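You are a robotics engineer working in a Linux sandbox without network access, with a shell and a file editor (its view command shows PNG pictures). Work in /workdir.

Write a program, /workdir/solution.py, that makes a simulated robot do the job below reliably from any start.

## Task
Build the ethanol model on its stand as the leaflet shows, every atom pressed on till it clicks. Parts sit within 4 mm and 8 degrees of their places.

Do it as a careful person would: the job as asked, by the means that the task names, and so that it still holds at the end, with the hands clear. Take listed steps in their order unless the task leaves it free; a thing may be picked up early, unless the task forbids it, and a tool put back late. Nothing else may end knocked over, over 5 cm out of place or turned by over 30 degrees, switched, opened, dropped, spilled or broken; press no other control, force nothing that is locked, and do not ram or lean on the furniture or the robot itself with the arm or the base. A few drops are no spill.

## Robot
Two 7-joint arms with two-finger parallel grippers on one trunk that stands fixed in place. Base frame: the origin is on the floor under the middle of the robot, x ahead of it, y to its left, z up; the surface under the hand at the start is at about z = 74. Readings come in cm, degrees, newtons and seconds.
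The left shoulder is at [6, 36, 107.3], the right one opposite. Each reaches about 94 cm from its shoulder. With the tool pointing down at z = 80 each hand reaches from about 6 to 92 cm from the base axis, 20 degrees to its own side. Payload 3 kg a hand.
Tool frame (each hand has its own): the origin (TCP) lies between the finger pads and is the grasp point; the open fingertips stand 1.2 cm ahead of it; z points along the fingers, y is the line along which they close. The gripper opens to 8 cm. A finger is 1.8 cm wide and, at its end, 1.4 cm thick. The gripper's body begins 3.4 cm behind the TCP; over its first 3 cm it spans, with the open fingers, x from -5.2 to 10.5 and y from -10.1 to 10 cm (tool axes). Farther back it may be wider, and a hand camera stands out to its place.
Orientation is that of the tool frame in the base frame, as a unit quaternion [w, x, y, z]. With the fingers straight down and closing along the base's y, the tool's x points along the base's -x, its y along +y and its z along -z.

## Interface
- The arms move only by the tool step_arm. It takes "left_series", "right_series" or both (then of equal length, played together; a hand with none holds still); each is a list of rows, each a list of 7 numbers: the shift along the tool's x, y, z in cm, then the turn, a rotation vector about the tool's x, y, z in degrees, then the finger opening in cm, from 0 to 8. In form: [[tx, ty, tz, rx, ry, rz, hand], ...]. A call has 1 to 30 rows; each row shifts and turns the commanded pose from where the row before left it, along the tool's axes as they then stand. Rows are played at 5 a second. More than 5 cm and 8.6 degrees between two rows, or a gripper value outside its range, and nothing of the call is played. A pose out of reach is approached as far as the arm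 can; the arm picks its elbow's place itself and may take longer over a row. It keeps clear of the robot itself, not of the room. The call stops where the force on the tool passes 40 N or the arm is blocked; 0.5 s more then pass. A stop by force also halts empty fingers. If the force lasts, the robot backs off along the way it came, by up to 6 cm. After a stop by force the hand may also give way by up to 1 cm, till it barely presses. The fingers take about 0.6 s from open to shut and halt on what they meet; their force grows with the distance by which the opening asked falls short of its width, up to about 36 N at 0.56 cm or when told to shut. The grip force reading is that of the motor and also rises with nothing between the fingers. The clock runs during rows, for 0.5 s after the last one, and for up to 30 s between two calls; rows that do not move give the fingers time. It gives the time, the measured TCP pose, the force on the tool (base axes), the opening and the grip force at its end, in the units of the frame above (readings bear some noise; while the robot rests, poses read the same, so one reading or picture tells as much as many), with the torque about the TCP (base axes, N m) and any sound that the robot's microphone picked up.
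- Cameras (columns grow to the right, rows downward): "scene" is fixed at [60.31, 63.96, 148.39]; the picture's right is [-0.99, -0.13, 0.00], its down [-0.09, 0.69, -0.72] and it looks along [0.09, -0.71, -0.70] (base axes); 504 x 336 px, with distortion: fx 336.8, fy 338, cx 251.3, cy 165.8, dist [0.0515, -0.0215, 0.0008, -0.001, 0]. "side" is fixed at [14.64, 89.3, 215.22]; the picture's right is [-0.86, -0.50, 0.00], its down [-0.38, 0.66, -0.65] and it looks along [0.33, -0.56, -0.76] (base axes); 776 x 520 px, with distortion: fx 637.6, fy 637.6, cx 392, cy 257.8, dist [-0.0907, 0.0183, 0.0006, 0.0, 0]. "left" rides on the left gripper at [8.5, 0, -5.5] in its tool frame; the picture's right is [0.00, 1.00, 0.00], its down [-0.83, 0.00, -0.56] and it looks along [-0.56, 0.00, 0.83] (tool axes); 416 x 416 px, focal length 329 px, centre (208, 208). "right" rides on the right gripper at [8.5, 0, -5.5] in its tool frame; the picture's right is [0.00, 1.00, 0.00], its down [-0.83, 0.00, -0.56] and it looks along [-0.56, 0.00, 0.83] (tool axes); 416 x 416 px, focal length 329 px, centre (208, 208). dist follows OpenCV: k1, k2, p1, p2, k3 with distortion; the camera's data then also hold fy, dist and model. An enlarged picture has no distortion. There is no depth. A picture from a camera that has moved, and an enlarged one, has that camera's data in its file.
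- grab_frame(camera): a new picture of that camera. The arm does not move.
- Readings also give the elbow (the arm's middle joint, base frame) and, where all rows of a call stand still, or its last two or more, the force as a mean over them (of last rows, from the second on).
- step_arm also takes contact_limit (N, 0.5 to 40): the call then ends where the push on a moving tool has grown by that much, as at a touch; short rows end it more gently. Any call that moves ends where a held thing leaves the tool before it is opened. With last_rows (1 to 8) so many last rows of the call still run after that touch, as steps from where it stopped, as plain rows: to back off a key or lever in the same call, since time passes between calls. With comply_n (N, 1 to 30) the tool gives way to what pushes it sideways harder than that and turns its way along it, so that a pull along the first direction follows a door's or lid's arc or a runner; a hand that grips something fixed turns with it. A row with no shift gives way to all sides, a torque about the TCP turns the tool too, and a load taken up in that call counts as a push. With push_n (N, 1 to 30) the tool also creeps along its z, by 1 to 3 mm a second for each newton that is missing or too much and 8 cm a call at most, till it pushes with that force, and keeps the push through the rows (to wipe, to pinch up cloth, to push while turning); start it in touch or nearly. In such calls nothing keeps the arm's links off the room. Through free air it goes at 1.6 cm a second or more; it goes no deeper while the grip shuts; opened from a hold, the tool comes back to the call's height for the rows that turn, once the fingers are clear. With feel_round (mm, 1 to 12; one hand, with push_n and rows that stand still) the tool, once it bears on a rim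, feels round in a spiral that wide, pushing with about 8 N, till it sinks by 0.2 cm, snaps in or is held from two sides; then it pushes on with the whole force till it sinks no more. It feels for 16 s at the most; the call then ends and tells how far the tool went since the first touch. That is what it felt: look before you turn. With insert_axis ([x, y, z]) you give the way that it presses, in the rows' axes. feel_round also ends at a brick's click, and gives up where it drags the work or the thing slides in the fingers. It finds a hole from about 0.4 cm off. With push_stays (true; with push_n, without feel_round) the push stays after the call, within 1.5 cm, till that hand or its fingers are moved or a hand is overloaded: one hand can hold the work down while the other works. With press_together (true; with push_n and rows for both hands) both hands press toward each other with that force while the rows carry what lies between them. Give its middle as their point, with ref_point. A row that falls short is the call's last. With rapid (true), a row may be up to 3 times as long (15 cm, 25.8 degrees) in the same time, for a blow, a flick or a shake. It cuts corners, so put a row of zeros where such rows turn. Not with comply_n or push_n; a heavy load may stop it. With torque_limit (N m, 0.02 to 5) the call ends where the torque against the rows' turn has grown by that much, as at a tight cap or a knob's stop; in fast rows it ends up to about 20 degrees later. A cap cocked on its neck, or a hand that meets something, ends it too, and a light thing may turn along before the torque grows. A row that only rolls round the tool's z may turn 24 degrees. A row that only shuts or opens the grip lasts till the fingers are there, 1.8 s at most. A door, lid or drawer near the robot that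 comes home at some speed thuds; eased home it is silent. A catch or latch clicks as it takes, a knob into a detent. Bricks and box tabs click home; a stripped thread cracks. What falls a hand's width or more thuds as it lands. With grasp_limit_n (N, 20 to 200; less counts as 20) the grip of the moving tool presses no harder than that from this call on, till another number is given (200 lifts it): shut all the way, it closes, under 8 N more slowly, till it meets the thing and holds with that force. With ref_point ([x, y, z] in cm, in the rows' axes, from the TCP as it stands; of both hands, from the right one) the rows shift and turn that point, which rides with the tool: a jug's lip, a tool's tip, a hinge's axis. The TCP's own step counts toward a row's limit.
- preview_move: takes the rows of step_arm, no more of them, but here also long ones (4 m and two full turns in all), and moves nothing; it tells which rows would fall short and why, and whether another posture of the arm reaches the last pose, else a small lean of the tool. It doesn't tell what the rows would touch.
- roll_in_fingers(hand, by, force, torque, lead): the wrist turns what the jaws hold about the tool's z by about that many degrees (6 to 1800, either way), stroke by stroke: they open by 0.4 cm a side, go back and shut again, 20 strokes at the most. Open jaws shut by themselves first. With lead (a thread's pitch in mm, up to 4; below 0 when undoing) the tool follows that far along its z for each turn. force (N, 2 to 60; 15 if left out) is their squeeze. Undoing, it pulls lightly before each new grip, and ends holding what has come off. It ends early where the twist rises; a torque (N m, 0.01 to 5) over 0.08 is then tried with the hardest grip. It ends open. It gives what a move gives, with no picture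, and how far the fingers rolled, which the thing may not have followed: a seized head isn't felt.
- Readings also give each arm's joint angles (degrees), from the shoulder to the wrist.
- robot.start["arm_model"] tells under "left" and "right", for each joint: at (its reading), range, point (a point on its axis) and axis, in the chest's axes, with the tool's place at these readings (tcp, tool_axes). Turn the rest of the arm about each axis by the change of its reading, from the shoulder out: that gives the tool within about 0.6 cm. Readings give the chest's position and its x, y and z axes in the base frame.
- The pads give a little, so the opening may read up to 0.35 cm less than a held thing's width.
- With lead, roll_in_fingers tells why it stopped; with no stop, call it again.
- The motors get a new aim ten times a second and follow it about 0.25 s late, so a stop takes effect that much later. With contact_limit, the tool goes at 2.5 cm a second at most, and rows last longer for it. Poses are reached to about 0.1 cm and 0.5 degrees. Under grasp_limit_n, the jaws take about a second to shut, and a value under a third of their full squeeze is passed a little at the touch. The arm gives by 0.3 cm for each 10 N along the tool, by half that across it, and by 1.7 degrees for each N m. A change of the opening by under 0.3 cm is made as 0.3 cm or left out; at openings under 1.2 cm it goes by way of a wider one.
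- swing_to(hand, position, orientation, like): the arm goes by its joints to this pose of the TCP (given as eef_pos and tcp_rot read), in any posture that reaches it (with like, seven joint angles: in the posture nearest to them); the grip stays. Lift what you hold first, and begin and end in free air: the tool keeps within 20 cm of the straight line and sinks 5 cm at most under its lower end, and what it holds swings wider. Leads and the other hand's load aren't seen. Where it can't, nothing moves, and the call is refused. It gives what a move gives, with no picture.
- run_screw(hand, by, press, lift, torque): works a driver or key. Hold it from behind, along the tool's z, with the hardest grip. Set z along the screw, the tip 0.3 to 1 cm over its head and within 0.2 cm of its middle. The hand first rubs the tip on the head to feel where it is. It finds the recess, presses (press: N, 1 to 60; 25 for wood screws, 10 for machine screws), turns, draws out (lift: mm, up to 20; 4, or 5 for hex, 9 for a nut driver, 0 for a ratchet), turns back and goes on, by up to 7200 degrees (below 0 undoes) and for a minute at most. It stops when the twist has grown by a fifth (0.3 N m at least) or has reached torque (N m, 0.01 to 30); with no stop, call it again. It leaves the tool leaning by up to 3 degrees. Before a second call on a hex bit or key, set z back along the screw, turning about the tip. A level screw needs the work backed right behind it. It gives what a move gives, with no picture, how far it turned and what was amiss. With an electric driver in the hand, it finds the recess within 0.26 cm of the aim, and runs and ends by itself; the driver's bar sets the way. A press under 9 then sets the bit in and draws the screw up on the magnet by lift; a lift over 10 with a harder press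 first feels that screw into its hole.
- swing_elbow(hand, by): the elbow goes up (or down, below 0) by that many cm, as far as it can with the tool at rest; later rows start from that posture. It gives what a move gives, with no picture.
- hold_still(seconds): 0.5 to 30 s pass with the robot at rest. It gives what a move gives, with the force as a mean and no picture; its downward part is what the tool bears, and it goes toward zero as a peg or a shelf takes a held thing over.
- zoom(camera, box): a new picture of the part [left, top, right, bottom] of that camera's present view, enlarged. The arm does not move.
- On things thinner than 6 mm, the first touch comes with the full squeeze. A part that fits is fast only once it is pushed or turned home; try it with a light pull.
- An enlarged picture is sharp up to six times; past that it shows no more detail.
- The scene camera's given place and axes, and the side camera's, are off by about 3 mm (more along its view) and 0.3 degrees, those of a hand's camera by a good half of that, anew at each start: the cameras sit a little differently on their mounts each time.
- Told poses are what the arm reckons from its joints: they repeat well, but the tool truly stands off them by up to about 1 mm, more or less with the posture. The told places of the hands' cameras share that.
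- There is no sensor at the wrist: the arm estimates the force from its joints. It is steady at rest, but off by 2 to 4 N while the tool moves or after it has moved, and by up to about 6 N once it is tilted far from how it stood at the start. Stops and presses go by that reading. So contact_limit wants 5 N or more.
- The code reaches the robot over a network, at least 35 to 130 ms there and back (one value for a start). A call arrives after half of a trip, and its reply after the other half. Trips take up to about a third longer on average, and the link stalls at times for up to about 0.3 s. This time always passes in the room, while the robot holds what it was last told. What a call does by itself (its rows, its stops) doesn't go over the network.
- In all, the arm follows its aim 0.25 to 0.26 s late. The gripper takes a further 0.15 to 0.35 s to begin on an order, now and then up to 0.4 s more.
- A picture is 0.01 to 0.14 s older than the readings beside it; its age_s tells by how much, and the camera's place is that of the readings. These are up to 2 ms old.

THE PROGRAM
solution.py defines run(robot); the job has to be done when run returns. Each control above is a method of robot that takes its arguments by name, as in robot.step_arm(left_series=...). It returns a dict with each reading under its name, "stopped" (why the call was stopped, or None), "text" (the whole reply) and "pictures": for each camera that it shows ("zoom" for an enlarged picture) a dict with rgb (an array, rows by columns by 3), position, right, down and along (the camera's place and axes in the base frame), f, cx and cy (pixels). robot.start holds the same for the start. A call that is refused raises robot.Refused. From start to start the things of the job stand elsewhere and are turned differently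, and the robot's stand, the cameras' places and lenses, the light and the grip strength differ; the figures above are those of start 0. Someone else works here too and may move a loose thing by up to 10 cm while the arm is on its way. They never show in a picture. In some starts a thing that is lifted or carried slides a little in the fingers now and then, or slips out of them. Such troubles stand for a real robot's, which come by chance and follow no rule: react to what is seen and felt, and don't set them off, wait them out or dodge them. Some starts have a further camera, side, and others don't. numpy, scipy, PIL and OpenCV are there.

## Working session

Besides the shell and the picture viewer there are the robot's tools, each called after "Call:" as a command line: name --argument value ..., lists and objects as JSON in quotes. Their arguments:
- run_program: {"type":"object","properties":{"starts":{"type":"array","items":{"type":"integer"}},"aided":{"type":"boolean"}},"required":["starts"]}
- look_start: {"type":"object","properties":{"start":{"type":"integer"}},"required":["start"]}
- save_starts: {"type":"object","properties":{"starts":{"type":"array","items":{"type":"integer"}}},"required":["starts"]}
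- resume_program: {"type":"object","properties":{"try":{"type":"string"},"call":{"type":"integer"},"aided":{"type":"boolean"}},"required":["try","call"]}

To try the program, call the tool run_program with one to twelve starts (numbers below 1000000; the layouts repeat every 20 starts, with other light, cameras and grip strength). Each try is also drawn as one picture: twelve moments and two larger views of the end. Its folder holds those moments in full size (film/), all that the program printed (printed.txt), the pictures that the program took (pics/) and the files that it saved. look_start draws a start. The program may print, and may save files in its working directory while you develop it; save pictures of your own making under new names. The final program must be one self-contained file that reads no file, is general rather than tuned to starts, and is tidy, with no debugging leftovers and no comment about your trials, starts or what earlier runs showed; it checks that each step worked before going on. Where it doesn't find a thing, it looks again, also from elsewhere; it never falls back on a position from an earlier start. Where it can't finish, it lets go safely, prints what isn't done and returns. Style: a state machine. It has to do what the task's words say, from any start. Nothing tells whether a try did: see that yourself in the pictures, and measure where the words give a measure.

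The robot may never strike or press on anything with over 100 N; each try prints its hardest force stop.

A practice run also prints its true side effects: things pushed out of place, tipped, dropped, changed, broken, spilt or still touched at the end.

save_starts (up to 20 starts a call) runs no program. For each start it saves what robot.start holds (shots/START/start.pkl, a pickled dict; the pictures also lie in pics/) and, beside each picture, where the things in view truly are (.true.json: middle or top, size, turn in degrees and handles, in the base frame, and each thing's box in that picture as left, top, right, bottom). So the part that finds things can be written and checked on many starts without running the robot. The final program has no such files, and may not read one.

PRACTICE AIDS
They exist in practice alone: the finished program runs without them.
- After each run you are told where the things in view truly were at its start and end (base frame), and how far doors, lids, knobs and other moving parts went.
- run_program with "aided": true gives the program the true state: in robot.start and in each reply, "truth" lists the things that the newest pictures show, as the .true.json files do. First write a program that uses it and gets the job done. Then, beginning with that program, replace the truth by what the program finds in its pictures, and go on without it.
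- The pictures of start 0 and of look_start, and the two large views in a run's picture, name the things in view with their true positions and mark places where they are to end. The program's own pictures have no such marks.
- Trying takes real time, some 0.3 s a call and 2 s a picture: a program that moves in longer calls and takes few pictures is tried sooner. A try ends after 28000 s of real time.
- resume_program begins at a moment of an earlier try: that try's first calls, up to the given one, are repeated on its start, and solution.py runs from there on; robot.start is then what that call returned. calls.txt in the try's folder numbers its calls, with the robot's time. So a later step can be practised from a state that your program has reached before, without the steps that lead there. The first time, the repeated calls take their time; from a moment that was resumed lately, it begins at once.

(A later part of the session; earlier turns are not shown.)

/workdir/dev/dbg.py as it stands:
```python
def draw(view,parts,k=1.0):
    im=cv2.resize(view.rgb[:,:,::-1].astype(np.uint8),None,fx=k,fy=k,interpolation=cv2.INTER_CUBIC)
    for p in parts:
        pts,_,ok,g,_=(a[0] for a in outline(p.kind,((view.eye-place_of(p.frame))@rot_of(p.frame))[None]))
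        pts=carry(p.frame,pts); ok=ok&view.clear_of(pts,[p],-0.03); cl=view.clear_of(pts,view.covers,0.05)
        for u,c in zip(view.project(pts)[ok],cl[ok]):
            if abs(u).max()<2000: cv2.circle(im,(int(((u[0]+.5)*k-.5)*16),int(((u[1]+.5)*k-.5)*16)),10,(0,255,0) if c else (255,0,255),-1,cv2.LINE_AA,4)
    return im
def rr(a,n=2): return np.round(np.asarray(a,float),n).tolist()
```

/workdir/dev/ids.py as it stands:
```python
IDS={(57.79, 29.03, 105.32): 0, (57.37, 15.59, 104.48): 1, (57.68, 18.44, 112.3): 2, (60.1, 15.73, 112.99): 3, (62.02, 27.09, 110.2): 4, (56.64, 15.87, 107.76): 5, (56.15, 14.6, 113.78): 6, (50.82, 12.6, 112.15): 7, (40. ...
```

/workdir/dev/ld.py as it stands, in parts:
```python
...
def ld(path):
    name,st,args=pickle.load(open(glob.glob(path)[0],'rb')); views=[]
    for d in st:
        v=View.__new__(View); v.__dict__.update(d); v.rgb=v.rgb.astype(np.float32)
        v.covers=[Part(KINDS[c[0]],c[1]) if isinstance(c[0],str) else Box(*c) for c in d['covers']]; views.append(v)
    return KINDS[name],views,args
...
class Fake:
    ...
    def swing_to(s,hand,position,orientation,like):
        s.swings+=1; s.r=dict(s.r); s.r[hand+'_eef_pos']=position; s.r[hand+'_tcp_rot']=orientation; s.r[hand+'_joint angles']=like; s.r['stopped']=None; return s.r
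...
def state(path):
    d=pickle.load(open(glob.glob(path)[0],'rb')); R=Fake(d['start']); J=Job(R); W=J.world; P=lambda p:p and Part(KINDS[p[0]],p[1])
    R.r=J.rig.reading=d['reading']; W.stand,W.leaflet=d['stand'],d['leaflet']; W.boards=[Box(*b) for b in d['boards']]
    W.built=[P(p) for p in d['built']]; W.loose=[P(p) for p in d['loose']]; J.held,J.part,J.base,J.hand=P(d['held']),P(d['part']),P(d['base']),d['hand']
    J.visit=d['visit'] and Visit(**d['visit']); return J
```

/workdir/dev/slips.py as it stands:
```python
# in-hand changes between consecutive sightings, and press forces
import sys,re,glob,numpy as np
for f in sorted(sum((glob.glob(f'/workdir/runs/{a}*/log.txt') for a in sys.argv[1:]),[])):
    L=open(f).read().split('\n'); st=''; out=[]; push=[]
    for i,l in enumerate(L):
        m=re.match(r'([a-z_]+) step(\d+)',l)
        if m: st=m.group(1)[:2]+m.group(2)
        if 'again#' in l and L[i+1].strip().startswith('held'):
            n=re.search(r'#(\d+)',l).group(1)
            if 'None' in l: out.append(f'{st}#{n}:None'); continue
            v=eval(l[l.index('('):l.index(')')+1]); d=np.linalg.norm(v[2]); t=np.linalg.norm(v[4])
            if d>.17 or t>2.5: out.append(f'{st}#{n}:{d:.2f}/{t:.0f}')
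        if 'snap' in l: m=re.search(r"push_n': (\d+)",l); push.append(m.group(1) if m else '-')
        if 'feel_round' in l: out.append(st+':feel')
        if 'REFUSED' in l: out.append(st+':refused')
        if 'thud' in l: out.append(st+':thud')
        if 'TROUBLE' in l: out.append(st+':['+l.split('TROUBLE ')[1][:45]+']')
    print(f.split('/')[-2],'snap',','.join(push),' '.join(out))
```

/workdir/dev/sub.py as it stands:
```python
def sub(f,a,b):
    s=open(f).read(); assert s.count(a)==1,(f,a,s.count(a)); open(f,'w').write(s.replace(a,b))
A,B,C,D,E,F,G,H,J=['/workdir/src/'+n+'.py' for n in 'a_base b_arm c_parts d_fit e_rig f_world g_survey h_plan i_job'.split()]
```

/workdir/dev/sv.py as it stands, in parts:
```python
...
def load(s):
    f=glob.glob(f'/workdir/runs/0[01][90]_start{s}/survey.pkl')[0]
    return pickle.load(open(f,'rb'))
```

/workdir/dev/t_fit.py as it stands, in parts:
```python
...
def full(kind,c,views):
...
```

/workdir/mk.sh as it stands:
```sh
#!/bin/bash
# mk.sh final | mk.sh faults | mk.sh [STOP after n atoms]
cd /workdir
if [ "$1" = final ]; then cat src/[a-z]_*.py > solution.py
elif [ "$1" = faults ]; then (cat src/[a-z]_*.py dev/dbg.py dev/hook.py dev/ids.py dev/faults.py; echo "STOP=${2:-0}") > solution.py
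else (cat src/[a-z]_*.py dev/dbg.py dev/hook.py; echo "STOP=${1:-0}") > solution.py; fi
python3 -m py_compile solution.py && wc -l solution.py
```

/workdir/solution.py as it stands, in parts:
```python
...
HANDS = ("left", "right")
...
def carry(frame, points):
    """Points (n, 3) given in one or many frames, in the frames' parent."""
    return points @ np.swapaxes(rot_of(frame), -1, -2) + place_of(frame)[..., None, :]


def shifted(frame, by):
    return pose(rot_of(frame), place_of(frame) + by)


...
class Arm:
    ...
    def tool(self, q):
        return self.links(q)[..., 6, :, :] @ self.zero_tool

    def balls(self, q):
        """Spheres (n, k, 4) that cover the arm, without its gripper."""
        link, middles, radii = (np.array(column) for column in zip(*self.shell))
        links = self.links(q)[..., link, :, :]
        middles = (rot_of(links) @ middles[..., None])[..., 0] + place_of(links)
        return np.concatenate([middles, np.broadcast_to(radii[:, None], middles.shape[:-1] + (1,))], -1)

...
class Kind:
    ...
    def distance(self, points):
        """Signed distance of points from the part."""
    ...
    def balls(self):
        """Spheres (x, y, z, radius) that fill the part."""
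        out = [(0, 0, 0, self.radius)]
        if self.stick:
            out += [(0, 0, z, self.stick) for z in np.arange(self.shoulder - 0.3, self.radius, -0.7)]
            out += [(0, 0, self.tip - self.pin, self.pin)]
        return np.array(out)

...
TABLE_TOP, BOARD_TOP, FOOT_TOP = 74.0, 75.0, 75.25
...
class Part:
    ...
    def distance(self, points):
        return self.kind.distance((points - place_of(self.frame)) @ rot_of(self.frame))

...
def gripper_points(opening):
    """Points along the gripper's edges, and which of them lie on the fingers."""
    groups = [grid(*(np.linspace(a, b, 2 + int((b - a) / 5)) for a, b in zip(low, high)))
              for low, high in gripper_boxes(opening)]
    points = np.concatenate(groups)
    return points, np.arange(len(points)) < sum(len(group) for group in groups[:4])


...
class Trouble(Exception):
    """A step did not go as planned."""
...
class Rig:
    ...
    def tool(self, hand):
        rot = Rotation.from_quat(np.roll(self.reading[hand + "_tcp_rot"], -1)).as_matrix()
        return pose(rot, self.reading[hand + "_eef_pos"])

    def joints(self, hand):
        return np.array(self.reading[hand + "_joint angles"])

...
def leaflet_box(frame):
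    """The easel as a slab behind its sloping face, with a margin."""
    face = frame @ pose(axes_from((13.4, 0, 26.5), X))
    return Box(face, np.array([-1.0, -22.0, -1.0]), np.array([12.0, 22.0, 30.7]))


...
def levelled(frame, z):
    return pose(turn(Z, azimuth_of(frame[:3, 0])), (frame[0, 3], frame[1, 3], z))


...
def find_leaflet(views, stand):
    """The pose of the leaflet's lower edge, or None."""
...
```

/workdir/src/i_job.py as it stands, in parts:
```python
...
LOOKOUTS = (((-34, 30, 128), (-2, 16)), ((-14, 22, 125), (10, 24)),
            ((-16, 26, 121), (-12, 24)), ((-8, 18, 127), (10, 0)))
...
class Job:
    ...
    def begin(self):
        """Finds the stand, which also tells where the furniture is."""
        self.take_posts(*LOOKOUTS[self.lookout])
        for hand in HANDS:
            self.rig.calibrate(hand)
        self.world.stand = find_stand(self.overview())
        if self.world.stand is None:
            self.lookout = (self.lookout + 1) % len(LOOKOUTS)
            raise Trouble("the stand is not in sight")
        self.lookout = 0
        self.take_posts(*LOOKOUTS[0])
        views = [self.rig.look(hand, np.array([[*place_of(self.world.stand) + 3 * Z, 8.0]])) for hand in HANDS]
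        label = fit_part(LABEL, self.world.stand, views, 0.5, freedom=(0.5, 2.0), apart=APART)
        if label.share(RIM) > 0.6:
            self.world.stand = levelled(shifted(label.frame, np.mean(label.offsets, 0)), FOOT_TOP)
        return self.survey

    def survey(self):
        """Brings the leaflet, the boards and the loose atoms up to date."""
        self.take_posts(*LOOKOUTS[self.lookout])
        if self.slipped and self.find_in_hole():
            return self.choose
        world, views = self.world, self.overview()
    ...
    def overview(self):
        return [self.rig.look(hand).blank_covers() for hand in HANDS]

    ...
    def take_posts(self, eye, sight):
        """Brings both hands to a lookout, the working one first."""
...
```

```bash
cd /workdir; head -100 runs/025_start81/calls.txt | awk '{printf "%s:%s:%s ",$1,$2,substr($4,1,2)}' | cut -d' ' -f24-100; python3 - <<'EOF'
import cv2,glob,numpy as np,json
def im(p):
    i=cv2.resize(cv2.imread(p),(210,210)); j=json.load(open(p[:-3]+'json')); cv2.putText(i,p.split('/')[-1][:-4]+str(np.round(j['position']).astype(int).tolist()),(3,14),0,.42,(0,0,255),1); return i
P=sorted(glob.glob('runs/025_start81/pics/*.png'))
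P=[p for p in P if int(p.split('/')[-1][:3])>19][:36]
a=[im(p) for p in P]
cv2.imwrite('/tmp/m2.png',np.vstack([np.hstack(a[i:i+6]) for i in range(0,36,6)]))
EOF
```

```text
24:20.3:sw 25:22.6:sw 26:40.3:st 27:42.7:sw 28:45.0:sw 29:45.1:zo 30:47.9:st 31:48.0:zo 32:50.7:st 33:52.6:st 34:54.4:st 35:54.5:zo 36:57.3:sw 37:60.0:sw 38:62.6:sw 39:64.4:st 40:66.8:sw 41:66.9:zo 42:67.1:zo 43:67.3:gr 44:67.4:gr 45:69.2:zo 46:69.3:zo 47:70.8:zo 48:70.9:zo 49:72.3:zo 50:73.2:zo 51:74.0:zo 52:74.8:zo 53:75.6:zo 54:76.3:zo 55:77.0:zo 56:77.8:zo 57:78.0:zo 58:78.1:zo 59:82.4:sw 60:84.7:sw 61:87.3:sw 62:89.2:sw 63:89.3:zo 64:93.9:sw 65:95.8:sw 66:109.1:st 67:111.5:sw 68:111.5:zo 69:114.6:st 70:114.7:zo 71:117.3:st 72:119.2:st 73:121.0:st 74:121.1:zo 75:125.2:sw 76:128.0:sw 77:130.9:sw 78:133.7:sw 79:135.7:st 80:138.1:sw 81:138.2:zo 82:138.4:zo 83:138.6:gr 84:138.7:gr 85:140.2:zo 86:140.3:zo 87:141.7:zo 88:142.5:zo 89:142.6:zo 90:144.0:zo 91:144.7:zo 92:145.5:zo 93:146.2:zo 94:146.9:zo 95:147.6:zo 96:148.3:zo 97:148.5:zo 98:148.6:zo 99:153.0:sw 100:155.3:sw
```

View /tmp/m2.png

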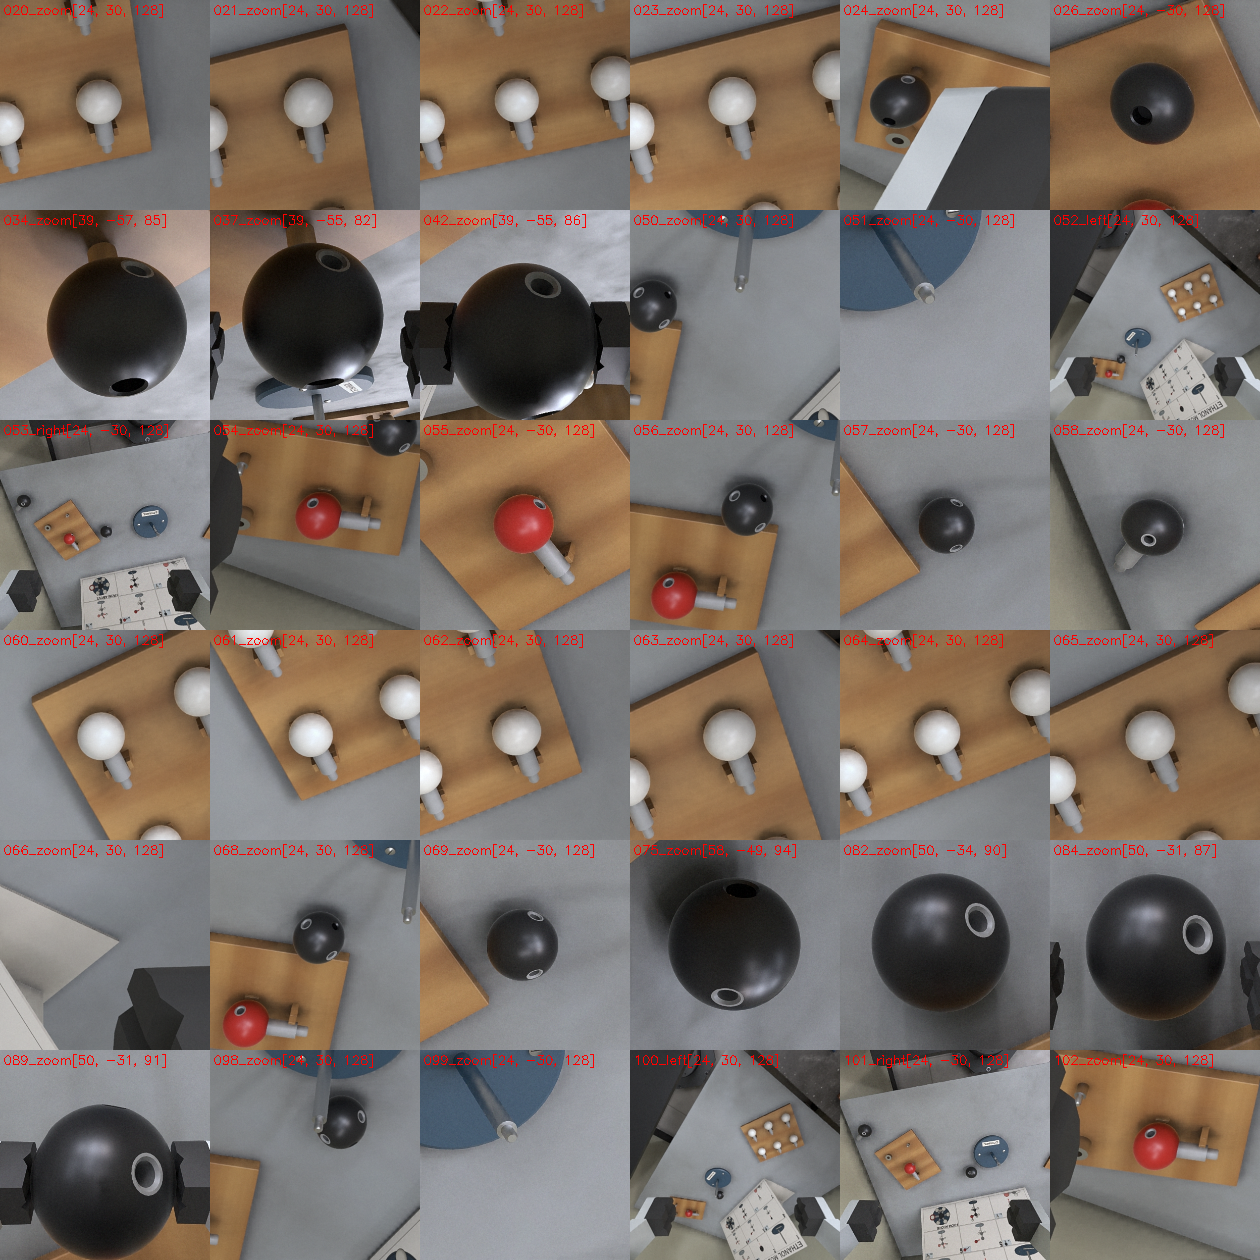

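```bash
cd /workdir; cp solution.py final_024.py; ./mk.sh 0
```

```text
1811 solution.py
```

Call:
run_program --starts '[81]'

```text
start 81: the program ran to its end; ended at 635 s after 356 calls; force stops 0; side effects: none; picture: runs/026_start81/film.png
truly, at the start (base frame, cm): plain carbon atom middle [41.3, -45.4, 78.0], turned -68.0 degrees; pegged carbon atom middle [35.0, -59.2, 75.6], turned 51.0 degrees; oxygen atom middle [50.9, -46.0, 77.0], turned -68.0 degrees; hydrogen atom middle [52.3, 20.6, 76.4], turned -116.0 degrees; hydrogen atom middle [49.6, 15.0, 76.4], turned -116.0 degrees; hydrogen atom middle [46.9, 9.5, 76.4], turned -116.0 degrees; hydrogen atom middle [60.6, 16.6, 76.4], turned -116.0 degrees; hydrogen atom middle [57.9, 11.0, 76.4], turned -116.0 degrees; hydrogen atom middle [55.2, 5.4, 76.4], turned -116.0 degrees; lab balance side door middle [78.5, 34.9, 109.2], slid to 0.0 (shut 0.0, open 10.8); weight tray middle [53.0, 42.0, 90.7], turned -90.0 degrees; hydrogen atom board middle [53.8, 13.0, 75.2], turned -116.0 degrees; large atom board middle [48.0, -47.2, 75.5], turned -68.0 degrees; safety spectacles middle [35.2, 45.9, 92.4], turned -100.0 degrees; leaflet middle [77.2, -25.9, 87.3], turned -85.0 degrees; lab balance middle [76.0, 45.0, 105.5], turned -90.0 degrees
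truly, at the end (base frame, cm): plain carbon atom middle [49.0, -17.9, 86.0], turned 30.0 degrees; pegged carbon atom middle [49.0, -17.9, 91.0], turned -90.0 degrees; oxygen atom middle [49.0, -22.4, 94.5], turned -90.0 degrees; hydrogen atom middle [49.0, -24.0, 98.8], turned -170.0 degrees; hydrogen atom middle [52.2, -16.1, 94.1], turned 104.0 degrees; hydrogen atom middle [49.0, -14.2, 84.8], turned 173.0 degrees; hydrogen atom middle [45.8, -16.1, 94.1], turned -120.0 degrees; hydrogen atom middle [45.8, -19.7, 84.8], turned -60.0 degrees; hydrogen atom middle [52.2, -19.7, 84.8], turned 63.0 degrees; safety spectacles middle [35.2, 45.9, 92.4], turned -100.0 degrees; weight tray middle [53.0, 42.0, 90.7], turned -90.0 degrees
truly, parts that move: lab balance side door slides from 0 (shut) to 108 (open) mm: 0 at the start, 0 to 0 on the way, 0 at the end; dishes drawer slides from 0 (shut) to 380 (open) mm: 0 at the start, 0 to 0 on the way, 0 at the end
The ethanol model is built.
real 982
```

```bash
cd /workdir; ./mk.sh final; cmp solution.py final_024.py && echo restored; sed -n '/^fetch step1/,/^release step1/p' runs/026_start81/log.txt | cut -c1-170 | head -32; python3 dev/slips.py 026; for r in 025 026; do sed -n 26,40p runs/${r}_start81/calls.txt | awk '{printf "%s:%s:%s ",$1,$2,substr($4,1,2)}'; echo; done
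```

```text
1724 solution.py
restored
fetch step1 t21 real61
      step_ r t35 [37.79, -41.09, 148.06] F [2.0, 1.0, -1.0] w 5.29 g 0    
      swing r t37 [54.85, -44.67, 115.63] F [-2.0, -0.0, 0.0] w 5.29 g 0   dq1  
      swing r t40 [41.8, -47.67, 83.1] F [0.0, 2.0, -1.0] w 5.29 g 0   dq4  
    again#11 pla ([41.22, -45.31, 78.01], 'd', [-0.33, 0.28, 0.44], 'turn', [0.9, 0.5, 1.4]) [118, 0, 45]/[120, 0, 60]
      step_ r t42 [41.28, -45.85, 79.58] F [0.0, 1.0, 0.0] w 5.29 g 0 {'contact_limit': 8}   
    again#12 pla ([41.25, -45.25, 77.95], 'd', [0.03, 0.07, -0.06], 'turn', [0.6, -0.1, -0.3]) [197, 0, 66]/[240, 0, 90]
      step_ r t45 [41.25, -45.32, 78.28] F [-1.0, 1.0, -2.0] w 5.29 g 0 {'contact_limit': 8}   
      step_ r t47 [41.25, -45.33, 78.3] F [-0.0, 1.0, -2.0] w 4.11 g 31    
      step_ r t49 [41.27, -45.3, 83.76] F [-0.0, 0.0, -2.0] w 4.11 g 31    
    again#13 pla ([41.19, -45.3, 83.47], 'd', [-0.05, -0.09, 0.06], 'turn', [-0.3, -0.2, 0.0]) [92, 0, 30]/[97, 0, 30]
    held pos[0.12, 0.03, 0.27] pitch18.9 slant-10.1 roll-102.6
bring step1 t49 real93
      swing r t52 [48.19, -17.64, 93.51] F [-1.0, 1.0, -1.0] w 4.11 g 31   dq2  
      swing r t52 [49.05, -17.68, 89.52] F [-1.0, 1.0, -1.0] w 4.11 g 31   dq2  
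    again#14 pla ([49.02, -17.74, 89.19], 'd', [-0.04, 0.02, -0.05], 'turn', [-0.2, -0.1, -0.1]) [97, 0, 30]/[100, 0, 30]
    held pos[0.09, 0.01, 0.33] pitch19.1 slant-10.0 roll-102.7
    visit 1.0 [22.0, 13.0, 1.0, 127.0, 2.0, 61.0, -148.0]
align step1 t52 real101
      step_ r t54 [49.03, -17.74, 88.21] F [0.0, -1.0, -2.0] w 4.11 g 31 {'contact_limit': 8}   
    again#15 pla ([49.01, -17.78, 87.91], 'd', [0.01, 0.02, 0.04], 'turn', [0.1, 0.0, 0.0]) [96, 0, 30]/[99, 0, 30]
    held pos[0.09, -0.01, 0.29] pitch19.0 slant-10.1 roll-102.7
    base#16 [48.95, -17.89, 75.08] d [-0.09, -0.09, -0.17] turn [0.0, -0.0, 0.0] [0, 41, 0]/[0, 50, 0]
    seat [48.97, -17.85, 86.13] in [-0.0, -0.0, -1.0]
press step1 t54 real108
      step_ r t56 [48.96, -17.87, 87.59] F [-0.0, 1.0, -1.0] w 4.11 g 31 {'contact_limit': 8}   
      step_ r t59 [48.97, -17.87, 86.44] F [-2.0, -0.0, 3.0] w 4.11 g 31 {'contact_limit': 8}   
      step_ r t60 [48.97, -17.87, 86.43] F [-2.0, 1.0, 7.0] w 4.11 g 31 {'push_n': 8} turn[-0.0, -0.1, 0.0]  
      step_ r t62 [48.97, -17.87, 86.42] F [-2.0, -2.0, 12.0] w 4.11 g 31 {'push_n': 14} turn[0.1, -0.0, -0.1]  
      step_ r t64 [48.96, -17.87, 86.29] F [-2.0, -0.0, 19.0] w 4.11 g 31 {'push_n': 20} turn[-0.1, -0.1, 0.0]  ['heard: snap']
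release step1 t64 real123
026_start81 snap 20,20,20,14,20,20,20,20,20 fe4#31:0.22/2 br4#32:0.12/3 fe6#53:0.05/4
26:40.3:st 27:42.7:sw 28:45.0:sw 29:45.1:zo 30:47.9:st 31:48.0:zo 32:50.7:st 33:52.6:st 34:54.4:st 35:54.5:zo 36:57.3:sw 37:60.0:sw 38:62.6:sw 39:64.4:st 40:66.8:sw 
26:34.8:st 27:37.1:sw 28:39.5:sw 29:39.5:zo 30:42.3:st 31:42.4:zo 32:45.0:st 33:46.9:st 34:48.7:st 35:48.8:zo 36:51.5:sw 37:52.4:sw 38:52.5:zo 39:54.2:st 40:54.3:zo 
```

```bash
cd /workdir; cat > /tmp/e.py <<'EOF'
exec(open('dev/sub.py').read())
I='src/i_job.py'
sub(I,'''        """Finds the stand, which also tells where the furniture is."""
''','''        """Finds the stand, which also tells where the furniture is, and the leaflet."""
''')
sub(I,'''            self.world.stand = levelled(shifted(label.frame, np.mean(label.offsets, 0)), FOOT_TOP)
        return self.survey
''','''            self.world.stand = levelled(shifted(label.frame, np.mean(label.offsets, 0)), FOOT_TOP)
        for lookout in LOOKOUTS:
            self.take_posts(*lookout)
            self.world.leaflet = find_leaflet(self.overview(), self.world.stand)
            if self.world.leaflet is not None:
                return self.survey
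        raise Trouble("the leaflet is not in sight")
''')
EOF
python3 /tmp/e.py; cat > /tmp/lk.py <<'EOF'
# With the leaflet unknown to the planner, how near do the ways between lookouts come to the true one?
exec(open('/workdir/dev/ld.py').read())
for f in sorted(glob.glob('/workdir/runs/02[0236]*/f*_state.pkl'))[::4][:8]:
    J=state(f); W=J.world; box=leaflet_box(W.leaflet); W.leaflet=None; W.built=[]; W.loose=[]; J.held=None; J.hand=None
    for h in HANDS:
        J.rig.robot.swing_to(h,J.rig.robot.start[h+'_eef_pos'],J.rig.robot.start[h+'_tcp_rot'],J.rig.robot.start[h+'_joint angles'])
    J.rig.reading=J.rig.robot.r; worst=[99]
    def call(control,R=J.rig.robot,**a):
        if control=='swing_to':
            h=a['hand']; arm=J.rig.arms[h]; q=np.linspace(J.rig.joints(h),a['like'],20); b=arm.balls(q)
            worst[0]=min(worst[0],(box.distance(b[...,:3])-b[...,3]).min(),box.distance(carry(arm.tool(q),gripper_points(8)[0])).min())
        J.rig.reading=dict(getattr(R,control)(**a),stopped=None); return J.rig.reading
    J.rig.call=call
    J.take_posts(*LOOKOUTS[0]); worst[0]=99
    for lo in LOOKOUTS[1:]+LOOKOUTS[:1]: J.take_posts(*lo)
    print(f[14:25],round(float(worst[0]),1),flush=True)
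EOF
OMP_NUM_THREADS=1 timeout 500 python3 /tmp/lk.py; ./mk.sh final; awk 'length>120' solution.py; cp solution.py final_027.py; rm -rf src_027; cp -r src src_027
```

```text
020_start24 35.4
020_start35 34.9
020_start35 34.9
020_start35 34.9
022_start39 36.2
022_start39 36.2
022_start39 36.2
022_start42 31.2
1729 solution.py
```

Call:
run_program --starts '[70,71,73,75,76,78,82,83,84,85]'

```text
start 70: the program ran to its end; ended at 684 s after 411 calls; force stops 0; side effects: none; picture: runs/027_start70/film.png
truly, at the start (base frame, cm): plain carbon atom middle [53.5, -31.7, 78.0], turned -95.0 degrees; pegged carbon atom middle [43.8, -19.4, 75.6], turned -95.0 degrees; oxygen atom middle [61.8, -36.6, 77.0], turned -94.0 degrees; hydrogen atom middle [39.9, 20.4, 76.4], turned -128.0 degrees; hydrogen atom middle [36.0, 15.5, 76.4], turned -128.0 degrees; hydrogen atom middle [32.2, 10.6, 76.4], turned -128.0 degrees; hydrogen atom middle [47.1, 14.7, 76.4], turned -128.0 degrees; hydrogen atom middle [43.3, 9.8, 76.4], turned -128.0 degrees; hydrogen atom middle [39.5, 4.9, 76.4], turned -128.0 degrees; hydrogen atom board middle [39.7, 12.6, 75.2], turned -128.0 degrees; large atom board middle [58.6, -36.3, 75.5], turned -95.0 degrees; lab balance side door middle [78.5, 44.8, 109.2], slid to 0.0 (shut 0.0, open 10.8); lab balance tare button middle [66.7, 49.0, 96.1], slid to -0.0 (shut 0.0, open 0.2); leaflet middle [83.1, -13.4, 87.3], turned -96.0 degrees; 20 g calibration weight middle [53.0, 50.0, 91.6], turned -90.0 degrees; weight tray middle [53.0, 52.0, 90.7], turned -90.0 degrees
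truly, at the end (base frame, cm): plain carbon atom middle [49.0, -7.9, 86.0], turned 150.0 degrees; pegged carbon atom middle [49.0, -7.9, 91.0], turned -90.0 degrees; oxygen atom middle [49.0, -12.4, 94.5], turned -90.0 degrees; hydrogen atom middle [49.0, -14.0, 98.8], turned -149.0 degrees; hydrogen atom middle [45.8, -6.1, 94.1], turned -120.0 degrees; hydrogen atom middle [52.2, -6.1, 94.1], turned 116.0 degrees; hydrogen atom middle [45.8, -9.7, 84.8], turned -81.0 degrees; hydrogen atom middle [49.0, -4.3, 84.8], turned 177.0 degrees; hydrogen atom middle [52.2, -9.7, 84.8], turned 63.0 degrees; safety spectacles middle [35.3, 55.9, 92.4], turned -100.0 degrees
truly, parts that move: lab balance side door slides from 0 (shut) to 108 (open) mm: 0 at the start, 0 to 0 on the way, 0 at the end; lab balance tare button slides from 0 (shut) to 2 (open) mm: -0 at the start, -0 to -0 on the way, -0 at the end
Step 5: the pegged carbon is not in the fingers.
Step 5: the pegged carbon is no longer where it was.
The ethanol model is built.

start 71: the program ran to its end; ended at 719 s after 426 calls; force stops 0; side effects: none; picture: runs/027_start71/film.png
truly, at the start (base frame, cm): plain carbon atom middle [51.5, -31.8, 78.0], turned -113.0 degrees; pegged carbon atom middle [45.5, -14.4, 75.6], turned -109.0 degrees; oxygen atom middle [57.8, -39.1, 77.0], turned -113.0 degrees; hydrogen atom middle [55.0, 26.2, 76.4], turned -89.0 degrees; hydrogen atom middle [55.1, 20.0, 76.4], turned -89.0 degrees; hydrogen atom middle [55.2, 13.8, 76.4], turned -89.0 degrees; hydrogen atom middle [64.2, 26.4, 76.4], turned -89.0 degrees; hydrogen atom middle [64.3, 20.2, 76.4], turned -89.0 degrees; hydrogen atom middle [64.4, 14.0, 76.4], turned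 -89.0 degrees; lab balance side door middle [83.5, 44.9, 109.2], slid to 0.0 (shut 0.0, open 10.8); lab balance tare button middle [71.6, 49.0, 96.1], slid to -0.0 (shut 0.0, open 0.2); 20 g calibration weight middle [58.0, 50.0, 91.6], turned -90.0 degrees; large atom board middle [54.9, -37.8, 75.5], turned -113.0 degrees; 50 g calibration weight middle [58.0, 53.2, 92.0], turned -90.0 degrees; weight tray middle [58.0, 52.0, 90.7], turned -90.0 degrees; 100 g calibration weight middle [58.0, 57.2, 92.3], turned -90.0 degrees
truly, at the end (base frame, cm): plain carbon atom middle [54.0, -7.9, 86.0], turned 150.0 degrees; pegged carbon atom middle [54.0, -7.9, 91.0], turned -91.0 degrees; oxygen atom middle [54.0, -12.4, 94.5], turned -90.0 degrees; hydrogen atom middle [50.9, -6.1, 94.1], turned -120.0 degrees; hydrogen atom middle [50.8, -9.7, 84.8], turned -56.0 degrees; hydrogen atom middle [57.2, -9.7, 84.8], turned 60.0 degrees; hydrogen atom middle [53.9, -14.0, 98.8], turned -139.0 degrees; hydrogen atom middle [57.2, -6.1, 94.1], turned 116.0 degrees; hydrogen atom middle [54.0, -4.2, 84.8], turned -180.0 degrees; safety spectacles middle [40.2, 55.9, 92.4], turned -100.0 degrees
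truly, parts that move: lab balance side door slides from 0 (shut) to 108 (open) mm: 0 at the start, 0 to 0 on the way, 0 at the end; lab balance tare button slides from 0 (shut) to 2 (open) mm: -0 at the start, -0 to -0 on the way, -0 at the end
The ethanol model is built.

start 73: the program ran to its end; ended at 628 s after 387 calls; force stops 0; side effects: none; picture: runs/027_start73/film.png
truly, at the start (base frame, cm): plain carbon atom middle [40.2, -41.8, 78.0], turned -60.0 degrees; pegged carbon atom middle [32.3, -25.3, 75.6], turned -14.0 degrees; oxygen atom middle [49.8, -41.1, 77.0], turned -60.0 degrees; hydrogen atom middle [44.0, 17.2, 76.4], turned -108.0 degrees; hydrogen atom middle [42.1, 11.3, 76.4], turned -108.0 degrees; hydrogen atom middle [40.2, 5.4, 76.4], turned -108.0 degrees; hydrogen atom middle [52.8, 14.4, 76.4], turned -108.0 degrees; hydrogen atom middle [50.9, 8.5, 76.4], turned -108.0 degrees; hydrogen atom middle [48.9, 2.6, 76.4], turned -108.0 degrees; large atom board middle [47.0, -42.7, 75.5], turned -60.0 degrees; leaflet middle [77.0, -26.7, 87.3], turned -93.0 degrees; hydrogen atom board middle [46.6, 9.9, 75.2], turned -108.0 degrees; 20 g calibration weight middle [48.0, 40.0, 91.6], turned -90.0 degrees; lab balance tare button middle [61.6, 39.0, 96.1], slid to -0.0 (shut 0.0, open 0.2); weight tray middle [48.0, 42.0, 90.7], turned -90.0 degrees; 50 g calibration weight middle [48.0, 43.2, 92.0], turned -90.0 degrees
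truly, at the end (base frame, cm): plain carbon atom middle [44.0, -17.9, 86.0], turned -90.0 degrees; pegged carbon atom middle [44.0, -17.9, 91.0], turned -90.0 degrees; oxygen atom middle [44.0, -22.4, 94.5], turned -89.0 degrees; hydrogen atom middle [44.0, -24.0, 98.8], turned -150.0 degrees; hydrogen atom middle [47.2, -16.1, 94.1], turned 104.0 degrees; hydrogen atom middle [44.0, -14.2, 84.8], turned 173.0 degrees; hydrogen atom middle [40.8, -16.1, 94.1], turned -117.0 degrees; hydrogen atom middle [40.8, -19.7, 84.8], turned -60.0 degrees; hydrogen atom middle [47.2, -19.7, 84.8], turned 63.0 degrees; safety spectacles middle [30.2, 45.9, 92.4], turned -100.0 degrees; 20 g calibration weight middle [48.0, 40.0, 91.6], turned -90.0 degrees; 50 g calibration weight middle [48.0, 43.2, 92.0], turned -90.0 degrees; weight tray middle [48.0, 42.0, 90.7], turned -90.0 degrees; 100 g calibration weight middle [48.0, 47.2, 92.3], turned -90.0 degrees
truly, parts that move: lab balance tare button slides from 0 (shut) to 2 (open) mm: -0 at the start, -0 to -0 on the way, -0 at the end; lab balance side door slides from 0 (shut) to 108 (open) mm: 0 at the start, 0 to 0 on the way, 0 at the end
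The ethanol model is built.

start 75: the program ran to its end; ended at 627 s after 368 calls; force stops 0; side effects: none; picture: runs/027_start75/film.png
truly, at the start (base frame, cm): plain carbon atom middle [36.6, -31.0, 78.0], turned -104.0 degrees; pegged carbon atom middle [36.4, -15.4, 75.6], turned -34.0 degrees; oxygen atom middle [44.0, -37.2, 77.0], turned -104.0 degrees; hydrogen atom middle [45.5, 21.2, 76.4], turned -62.0 degrees; hydrogen atom middle [48.4, 15.8, 76.4], turned -62.0 degrees; hydrogen atom middle [51.3, 10.3, 76.4], turned -62.0 degrees; hydrogen atom middle [53.6, 25.6, 76.4], turned -62.0 degrees; hydrogen atom middle [56.5, 20.1, 76.4], turned -62.0 degrees; hydrogen atom middle [59.5, 14.6, 76.4], turned -62.0 degrees; lab balance side door middle [73.5, 44.8, 109.2], slid to 0.0 (shut 0.0, open 10.8); hydrogen atom board middle [52.6, 18.0, 75.2], turned -62.0 degrees; leaflet middle [75.0, -20.7, 87.3], turned -80.0 degrees; lab balance middle [71.0, 55.0, 105.5], turned -90.0 degrees; large atom board middle [40.9, -36.4, 75.5], turned -104.0 degrees
truly, at the end (base frame, cm): plain carbon atom middle [44.0, -7.9, 86.0], turned 150.0 degrees; pegged carbon atom middle [44.0, -7.9, 91.0], turned -90.0 degrees; oxygen atom middle [44.0, -12.4, 94.5], turned -90.0 degrees; hydrogen atom middle [47.2, -6.1, 94.1], turned 109.0 degrees; hydrogen atom middle [44.0, -4.3, 84.8], turned 177.0 degrees; hydrogen atom middle [47.2, -9.7, 84.8], turned 63.0 degrees; hydrogen atom middle [43.9, -14.0, 98.8], turned -139.0 degrees; hydrogen atom middle [40.8, -6.1, 94.1], turned -120.0 degrees; hydrogen atom middle [40.8, -9.7, 84.8], turned -54.0 degrees; safety spectacles middle [30.3, 55.9, 92.4], turned -100.0 degrees
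truly, parts that move: lab balance side door slides from 0 (shut) to 108 (open) mm: 0 at the start, 0 to 0 on the way, 0 at the end
The ethanol model is built.

start 76: the program ran to its end; ended at 604 s after 365 calls; force stops 0; side effects: none; picture: runs/027_start76/film.png
truly, at the start (base frame, cm): plain carbon atom middle [32.4, -22.7, 78.0], turned -96.0 degrees; pegged carbon atom middle [56.5, -26.0, 75.6], turned -157.0 degrees; oxygen atom middle [40.6, -27.8, 77.0], turned -96.0 degrees; hydrogen atom middle [33.0, 14.5, 76.4], turned -53.0 degrees; hydrogen atom middle [36.7, 9.5, 76.4], turned -53.0 degrees; hydrogen atom middle [40.4, 4.6, 76.4], turned -53.0 degrees; hydrogen atom middle [40.3, 20.0, 76.4], turned -53.0 degrees; hydrogen atom middle [44.1, 15.0, 76.4], turned -53.0 degrees; hydrogen atom middle [47.8, 10.1, 76.4], turned -53.0 degrees; lab balance side door middle [78.5, 39.8, 109.2], slid to 0.0 (shut 0.0, open 10.8); leaflet middle [74.6, -19.8, 87.3], turned -82.0 degrees; lab balance middle [76.0, 50.0, 105.5], turned -90.0 degrees; large atom board middle [37.4, -27.4, 75.5], turned -96.0 degrees; hydrogen atom board middle [40.4, 12.3, 75.2], turned -53.0 degrees
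truly, at the end (base frame, cm): plain carbon atom middle [49.0, -12.9, 86.0], turned -91.0 degrees; pegged carbon atom middle [49.0, -12.9, 91.0], turned -90.0 degrees; oxygen atom middle [49.0, -17.4, 94.5], turned -90.0 degrees; hydrogen atom middle [45.8, -11.1, 94.1], turned -116.0 degrees; hydrogen atom middle [45.8, -14.7, 84.8], turned -94.0 degrees; hydrogen atom middle [52.1, -14.8, 84.8], turned 60.0 degrees; hydrogen atom middle [49.0, -19.0, 98.8], turned -160.0 degrees; hydrogen atom middle [52.2, -11.1, 94.1], turned 109.0 degrees; hydrogen atom middle [49.0, -9.3, 84.8], turned 176.0 degrees
truly, parts that move: lab balance side door slides from 0 (shut) to 108 (open) mm: 0 at the start, 0 to 0 on the way, 0 at the end
The ethanol model is built.

start 78: the program ran to its end; ended at 640 s after 393 calls; force stops 0; side effects: none; picture: runs/027_start78/film.png
truly, at the start (base frame, cm): plain carbon atom middle [56.2, -39.8, 78.0], turned -75.0 degrees; pegged carbon atom middle [58.7, -25.0, 75.6], turned 12.0 degrees; oxygen atom middle [65.7, -41.6, 77.0], turned -75.0 degrees; hydrogen atom middle [57.7, 17.1, 76.4], turned -69.0 degrees; hydrogen atom middle [59.9, 11.3, 76.4], turned -69.0 degrees; hydrogen atom middle [62.1, 5.5, 76.4], turned -69.0 degrees; hydrogen atom middle [66.4, 20.4, 76.4], turned -69.0 degrees; hydrogen atom middle [68.5, 14.5, 76.4], turned -69.0 degrees; hydrogen atom middle [70.7, 8.7, 76.4], turned -69.0 degrees; large atom board middle [62.6, -42.4, 75.5], turned -75.0 degrees; hydrogen atom board middle [64.3, 13.0, 75.2], turned -69.0 degrees; leaflet middle [89.3, -17.1, 87.3], turned -85.0 degrees
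truly, at the end (base frame, cm): plain carbon atom middle [69.0, -12.9, 86.0], turned -90.0 degrees; pegged carbon atom middle [69.0, -12.9, 91.0], turned -90.0 degrees; oxygen atom middle [69.0, -17.4, 94.5], turned -88.0 degrees; hydrogen atom middle [65.8, -11.1, 94.1], turned -120.0 degrees; hydrogen atom middle [65.8, -14.7, 84.8], turned -63.0 degrees; hydrogen atom middle [72.2, -14.7, 84.8], turned 49.0 degrees; hydrogen atom middle [69.0, -19.0, 98.8], turned -171.0 degrees; hydrogen atom middle [72.2, -11.1, 94.1], turned 109.0 degrees; hydrogen atom middle [69.0, -9.2, 84.8], turned -177.0 degrees; safety spectacles middle [55.2, 50.9, 92.4], turned -100.0 degrees
The ethanol model is built.

start 82: the program ran to its end; ended at 639 s after 389 calls; force stops 0; side effects: none; picture: runs/027_start82/film.png
truly, at the start (base frame, cm): plain carbon atom middle [35.9, -29.5, 78.0], turned -86.0 degrees; pegged carbon atom middle [60.9, -22.4, 75.6], turned 93.0 degrees; oxygen atom middle [44.9, -33.0, 77.0], turned -85.0 degrees; hydrogen atom middle [42.3, 26.1, 76.4], turned -80.0 degrees; hydrogen atom middle [43.3, 19.9, 76.4], turned -80.0 degrees; hydrogen atom middle [44.4, 13.8, 76.4], turned -80.0 degrees; hydrogen atom middle [51.3, 27.6, 76.4], turned -80.0 degrees; hydrogen atom middle [52.4, 21.5, 76.4], turned -80.0 degrees; hydrogen atom middle [53.5, 15.4, 76.4], turned -80.0 degrees; hydrogen atom board middle [47.9, 20.8, 75.2], turned -80.0 degrees; weight tray middle [58.0, 52.0, 90.7], turned -90.0 degrees; 100 g calibration weight middle [58.0, 57.2, 92.3], turned -90.0 degrees; large atom board middle [41.7, -33.2, 75.5], turned -86.0 degrees; safety spectacles middle [40.3, 55.9, 92.4], turned -100.0 degrees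; leaflet middle [82.7, 4.6, 87.3], turned -75.0 degrees
truly, at the end (base frame, cm): plain carbon atom middle [54.0, -7.9, 86.0], turned -90.0 degrees; pegged carbon atom middle [54.0, -7.9, 91.0], turned -90.0 degrees; oxygen atom middle [54.0, -12.4, 94.5], turned -88.0 degrees; hydrogen atom middle [54.0, -14.0, 98.8], turned -159.0 degrees; hydrogen atom middle [57.2, -6.1, 94.1], turned 117.0 degrees; hydrogen atom middle [54.0, -4.3, 84.8], turned 180.0 degrees; hydrogen atom middle [50.8, -6.1, 94.1], turned -120.0 degrees; hydrogen atom middle [50.8, -9.7, 84.8], turned -57.0 degrees; hydrogen atom middle [57.2, -9.7, 84.8], turned 60.0 degrees; safety spectacles middle [40.3, 55.9, 92.4], turned -100.0 degrees
The ethanol model is built.

start 83: the program ran to its end; ended at 674 s after 393 calls; force stops 0; side effects: none; picture: runs/027_start83/film.png
truly, at the start (base frame, cm): plain carbon atom middle [37.7, -35.6, 78.0], turned -53.0 degrees; pegged carbon atom middle [43.1, -14.2, 76.0], turned -25.0 degrees; oxygen atom middle [47.1, -33.7, 77.0], turned -53.0 degrees; hydrogen atom middle [42.5, 26.8, 76.4], turned -117.0 degrees; hydrogen atom middle [39.6, 21.3, 76.4], turned -117.0 degrees; hydrogen atom middle [36.8, 15.8, 76.4], turned -117.0 degrees; hydrogen atom middle [50.7, 22.6, 76.4], turned -117.0 degrees; hydrogen atom middle [47.8, 17.1, 76.4], turned -117.0 degrees; hydrogen atom middle [45.0, 11.6, 76.4], turned -117.0 degrees; hydrogen atom board middle [43.8, 19.2, 75.2], turned -117.0 degrees; leaflet middle [70.7, -7.2, 87.3], turned -98.0 degrees; lab balance side door middle [73.5, 44.8, 109.2], slid to 0.0 (shut 0.0, open 10.8); lab balance tare button middle [61.7, 49.0, 96.1], slid to -0.0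 (shut 0.0, open 0.2); large atom board middle [44.6, -35.7, 75.5], turned -53.0 degrees; 20 g calibration weight middle [48.0, 50.0, 91.6], turned -90.0 degrees; weight tray middle [48.0, 52.0, 90.7], turned -90.0 degrees
truly, at the end (base frame, cm): plain carbon atom middle [44.0, -7.9, 86.0], turned 150.0 degrees; pegged carbon atom middle [44.0, -7.9, 91.0], turned -91.0 degrees; oxygen atom middle [43.9, -12.4, 94.5], turned -90.0 degrees; hydrogen atom middle [43.9, -14.0, 98.8], turned -148.0 degrees; hydrogen atom middle [47.2, -6.1, 94.1], turned 109.0 degrees; hydrogen atom middle [44.0, -4.3, 84.8], turned 173.0 degrees; hydrogen atom middle [40.9, -6.0, 94.1], turned -117.0 degrees; hydrogen atom middle [40.8, -9.7, 84.8], turned -91.0 degrees; hydrogen atom middle [47.2, -9.7, 84.8], turned 62.0 degrees; safety spectacles middle [30.3, 55.9, 92.4], turned -100.0 degrees; 20 g calibration weight middle [48.0, 50.0, 91.6], turned -90.0 degrees
truly, parts that move: lab balance side door slides from 0 (shut) to 108 (open) mm: 0 at the start, 0 to 0 on the way, 0 at the end; lab balance tare button slides from 0 (shut) to 2 (open) mm: -0 at the start, -0 to -0 on the way, -0 at the end
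Step 5: the pegged carbon was not made out in the fingers.
The ethanol model is built.

start 84: the program ran to its end; ended at 626 s after 375 calls; force stops 0; side effects: none; picture: runs/027_start84/film.png
truly, at the start (base frame, cm): plain carbon atom middle [53.2, -27.8, 78.0], turned -87.0 degrees; pegged carbon atom middle [47.7, -45.6, 75.6], turned -88.0 degrees; oxygen atom middle [62.1, -31.5, 77.0], turned -87.0 degrees; hydrogen atom middle [47.4, 21.0, 76.4], turned -82.0 degrees; hydrogen atom middle [48.3, 14.8, 76.4], turned -82.0 degrees; hydrogen atom middle [49.1, 8.7, 76.4], turned -82.0 degrees; hydrogen atom middle [56.5, 22.3, 76.4], turned -82.0 degrees; hydrogen atom middle [57.4, 16.1, 76.4], turned -82.0 degrees; hydrogen atom middle [58.2, 10.0, 76.4], turned -82.0 degrees; 20 g calibration weight middle [58.0, 50.0, 91.6], turned -90.0 degrees; lab balance tare button middle [71.6, 49.0, 96.1], slid to -0.0 (shut 0.0, open 0.2); lab balance side door middle [83.5, 44.9, 109.2], slid to 0.0 (shut 0.0, open 10.8); weight tray middle [58.0, 52.0, 90.7], turned -90.0 degrees; 50 g calibration weight middle [58.0, 53.2, 92.0], turned -90.0 degrees; hydrogen atom board middle [52.9, 15.5, 75.2], turned -82.0 degrees; 100 g calibration weight middle [58.0, 57.2, 92.3], turned -90.0 degrees
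truly, at the end (base frame, cm): plain carbon atom middle [54.0, -7.9, 86.0], turned -91.0 degrees; pegged carbon atom middle [54.0, -7.9, 91.0], turned -90.0 degrees; oxygen atom middle [54.0, -12.4, 94.5], turned -91.0 degrees; hydrogen atom middle [50.8, -6.1, 94.1], turned -120.0 degrees; hydrogen atom middle [50.8, -9.7, 84.8], turned -82.0 degrees; hydrogen atom middle [57.1, -9.8, 84.8], turned 59.0 degrees; hydrogen atom middle [54.0, -14.0, 98.8], turned -161.0 degrees; hydrogen atom middle [57.2, -6.1, 94.1], turned 117.0 degrees; hydrogen atom middle [54.0, -4.2, 84.8], turned 179.0 degrees; safety spectacles middle [40.2, 55.9, 92.4], turned -100.0 degrees
truly, parts that move: lab balance tare button slides from 0 (shut) to 2 (open) mm: -0 at the start, -0 to -0 on the way, -0 at the end; lab balance side door slides from 0 (shut) to 108 (open) mm: 0 at the start, 0 to 0 on the way, 0 at the end
The ethanol model is built.

start 85: the program ran to its end; ended at 599 s after 363 calls; force stops 0; side effects: none; picture: runs/027_start85/film.png
truly, at the start (base frame, cm): plain carbon atom middle [40.3, -31.0, 78.0], turned -70.0 degrees; pegged carbon atom middle [32.5, -37.2, 75.6], turned -122.0 degrees; oxygen atom middle [49.9, -32.0, 77.0], turned -70.0 degrees; hydrogen atom middle [32.0, 11.7, 76.4], turned -56.0 degrees; hydrogen atom middle [35.4, 6.6, 76.4], turned -56.0 degrees; hydrogen atom middle [38.9, 1.4, 76.4], turned -56.0 degrees; hydrogen atom middle [39.6, 16.8, 76.4], turned -56.0 degrees; hydrogen atom middle [43.1, 11.7, 76.4], turned -56.0 degrees; hydrogen atom middle [46.5, 6.5, 76.4], turned -56.0 degrees; large atom board middle [46.9, -33.1, 75.5], turned -70.0 degrees; leaflet middle [71.0, 2.3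, 87.3], turned -81.0 degrees; lab balance side door middle [73.5, 44.9, 109.2], slid to 0.0 (shut 0.0, open 10.8); lab balance tare button middle [61.6, 49.0, 96.1], slid to -0.0 (shut 0.0, open 0.2); balance pan middle [73.7, 55.0, 99.3], turned -90.0 degrees; lab balance middle [71.0, 55.0, 105.5], turned -90.0 degrees
truly, at the end (base frame, cm): plain carbon atom middle [44.0, -7.9, 86.0], turned 150.0 degrees; pegged carbon atom middle [44.0, -7.9, 91.0], turned -90.0 degrees; oxygen atom middle [44.0, -12.4, 94.5], turned -91.0 degrees; hydrogen atom middle [40.8, -6.1, 94.1], turned -116.0 degrees; hydrogen atom middle [40.8, -9.7, 84.8], turned -92.0 degrees; hydrogen atom middle [47.1, -9.8, 84.8], turned 64.0 degrees; hydrogen atom middle [44.0, -14.0, 98.8], turned -148.0 degrees; hydrogen atom middle [47.2, -6.1, 94.1], turned 109.0 degrees; hydrogen atom middle [44.0, -4.2, 84.8], turned 173.0 degrees; safety spectacles middle [30.2, 55.9, 92.4], turned -100.0 degrees; 20 g calibration weight middle [48.0, 50.0, 91.6], turned -90.0 degrees
truly, parts that move: lab balance side door slides from 0 (shut) to 108 (open) mm: 0 at the start, 0 to 0 on the way, 0 at the end; lab balance tare button slides from 0 (shut) to 2 (open) mm: -0 at the start, -0 to -0 on the way, -0 at the end
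The ethanol model is built.
```

```bash
cd /workdir; python3 - <<'EOF'
import cv2,glob,numpy as np,json
def im(p):
    i=cv2.resize(cv2.imread(p),(160,160)); j=json.load(open(p[:-3]+'json')); cv2.putText(i,p.split('/')[-1][:3]+str(np.round(j['position']).astype(int).tolist()),(3,14),0,.42,(0,0,255),1); return i
def black(p):
    i=cv2.imread(p); h=i.shape[0]; c=i[h//4:3*h//4,h//4:3*h//4]; return (c.max(-1)<75).mean()
for s in (70,83):
    P=sorted(glob.glob(f'runs/027_start{s}/pics/*.png'))
    P=[p for p in P if 150<int(p.split('/')[-1][:3])<290 and 'zoom' in p and (json.load(open(p[:-3]+'json'))['position'][2]<120 or black(p)>.1)][:24]
    a=[im(p) for p in P]; a+=[0*a[0]]*(24-len(a))
    cv2.imwrite(f'/tmp/s{s}.png',np.vstack([np.hstack(a[i:i+8]) for i in range(0,24,8)]))
cv2.imwrite('/tmp/m2.png',np.vstack([cv2.imread('/tmp/s70.png'),np.full((10,1280,3),255,np.uint8),cv2.imread('/tmp/s83.png')]))
EOF
```

```text
(no output)
```

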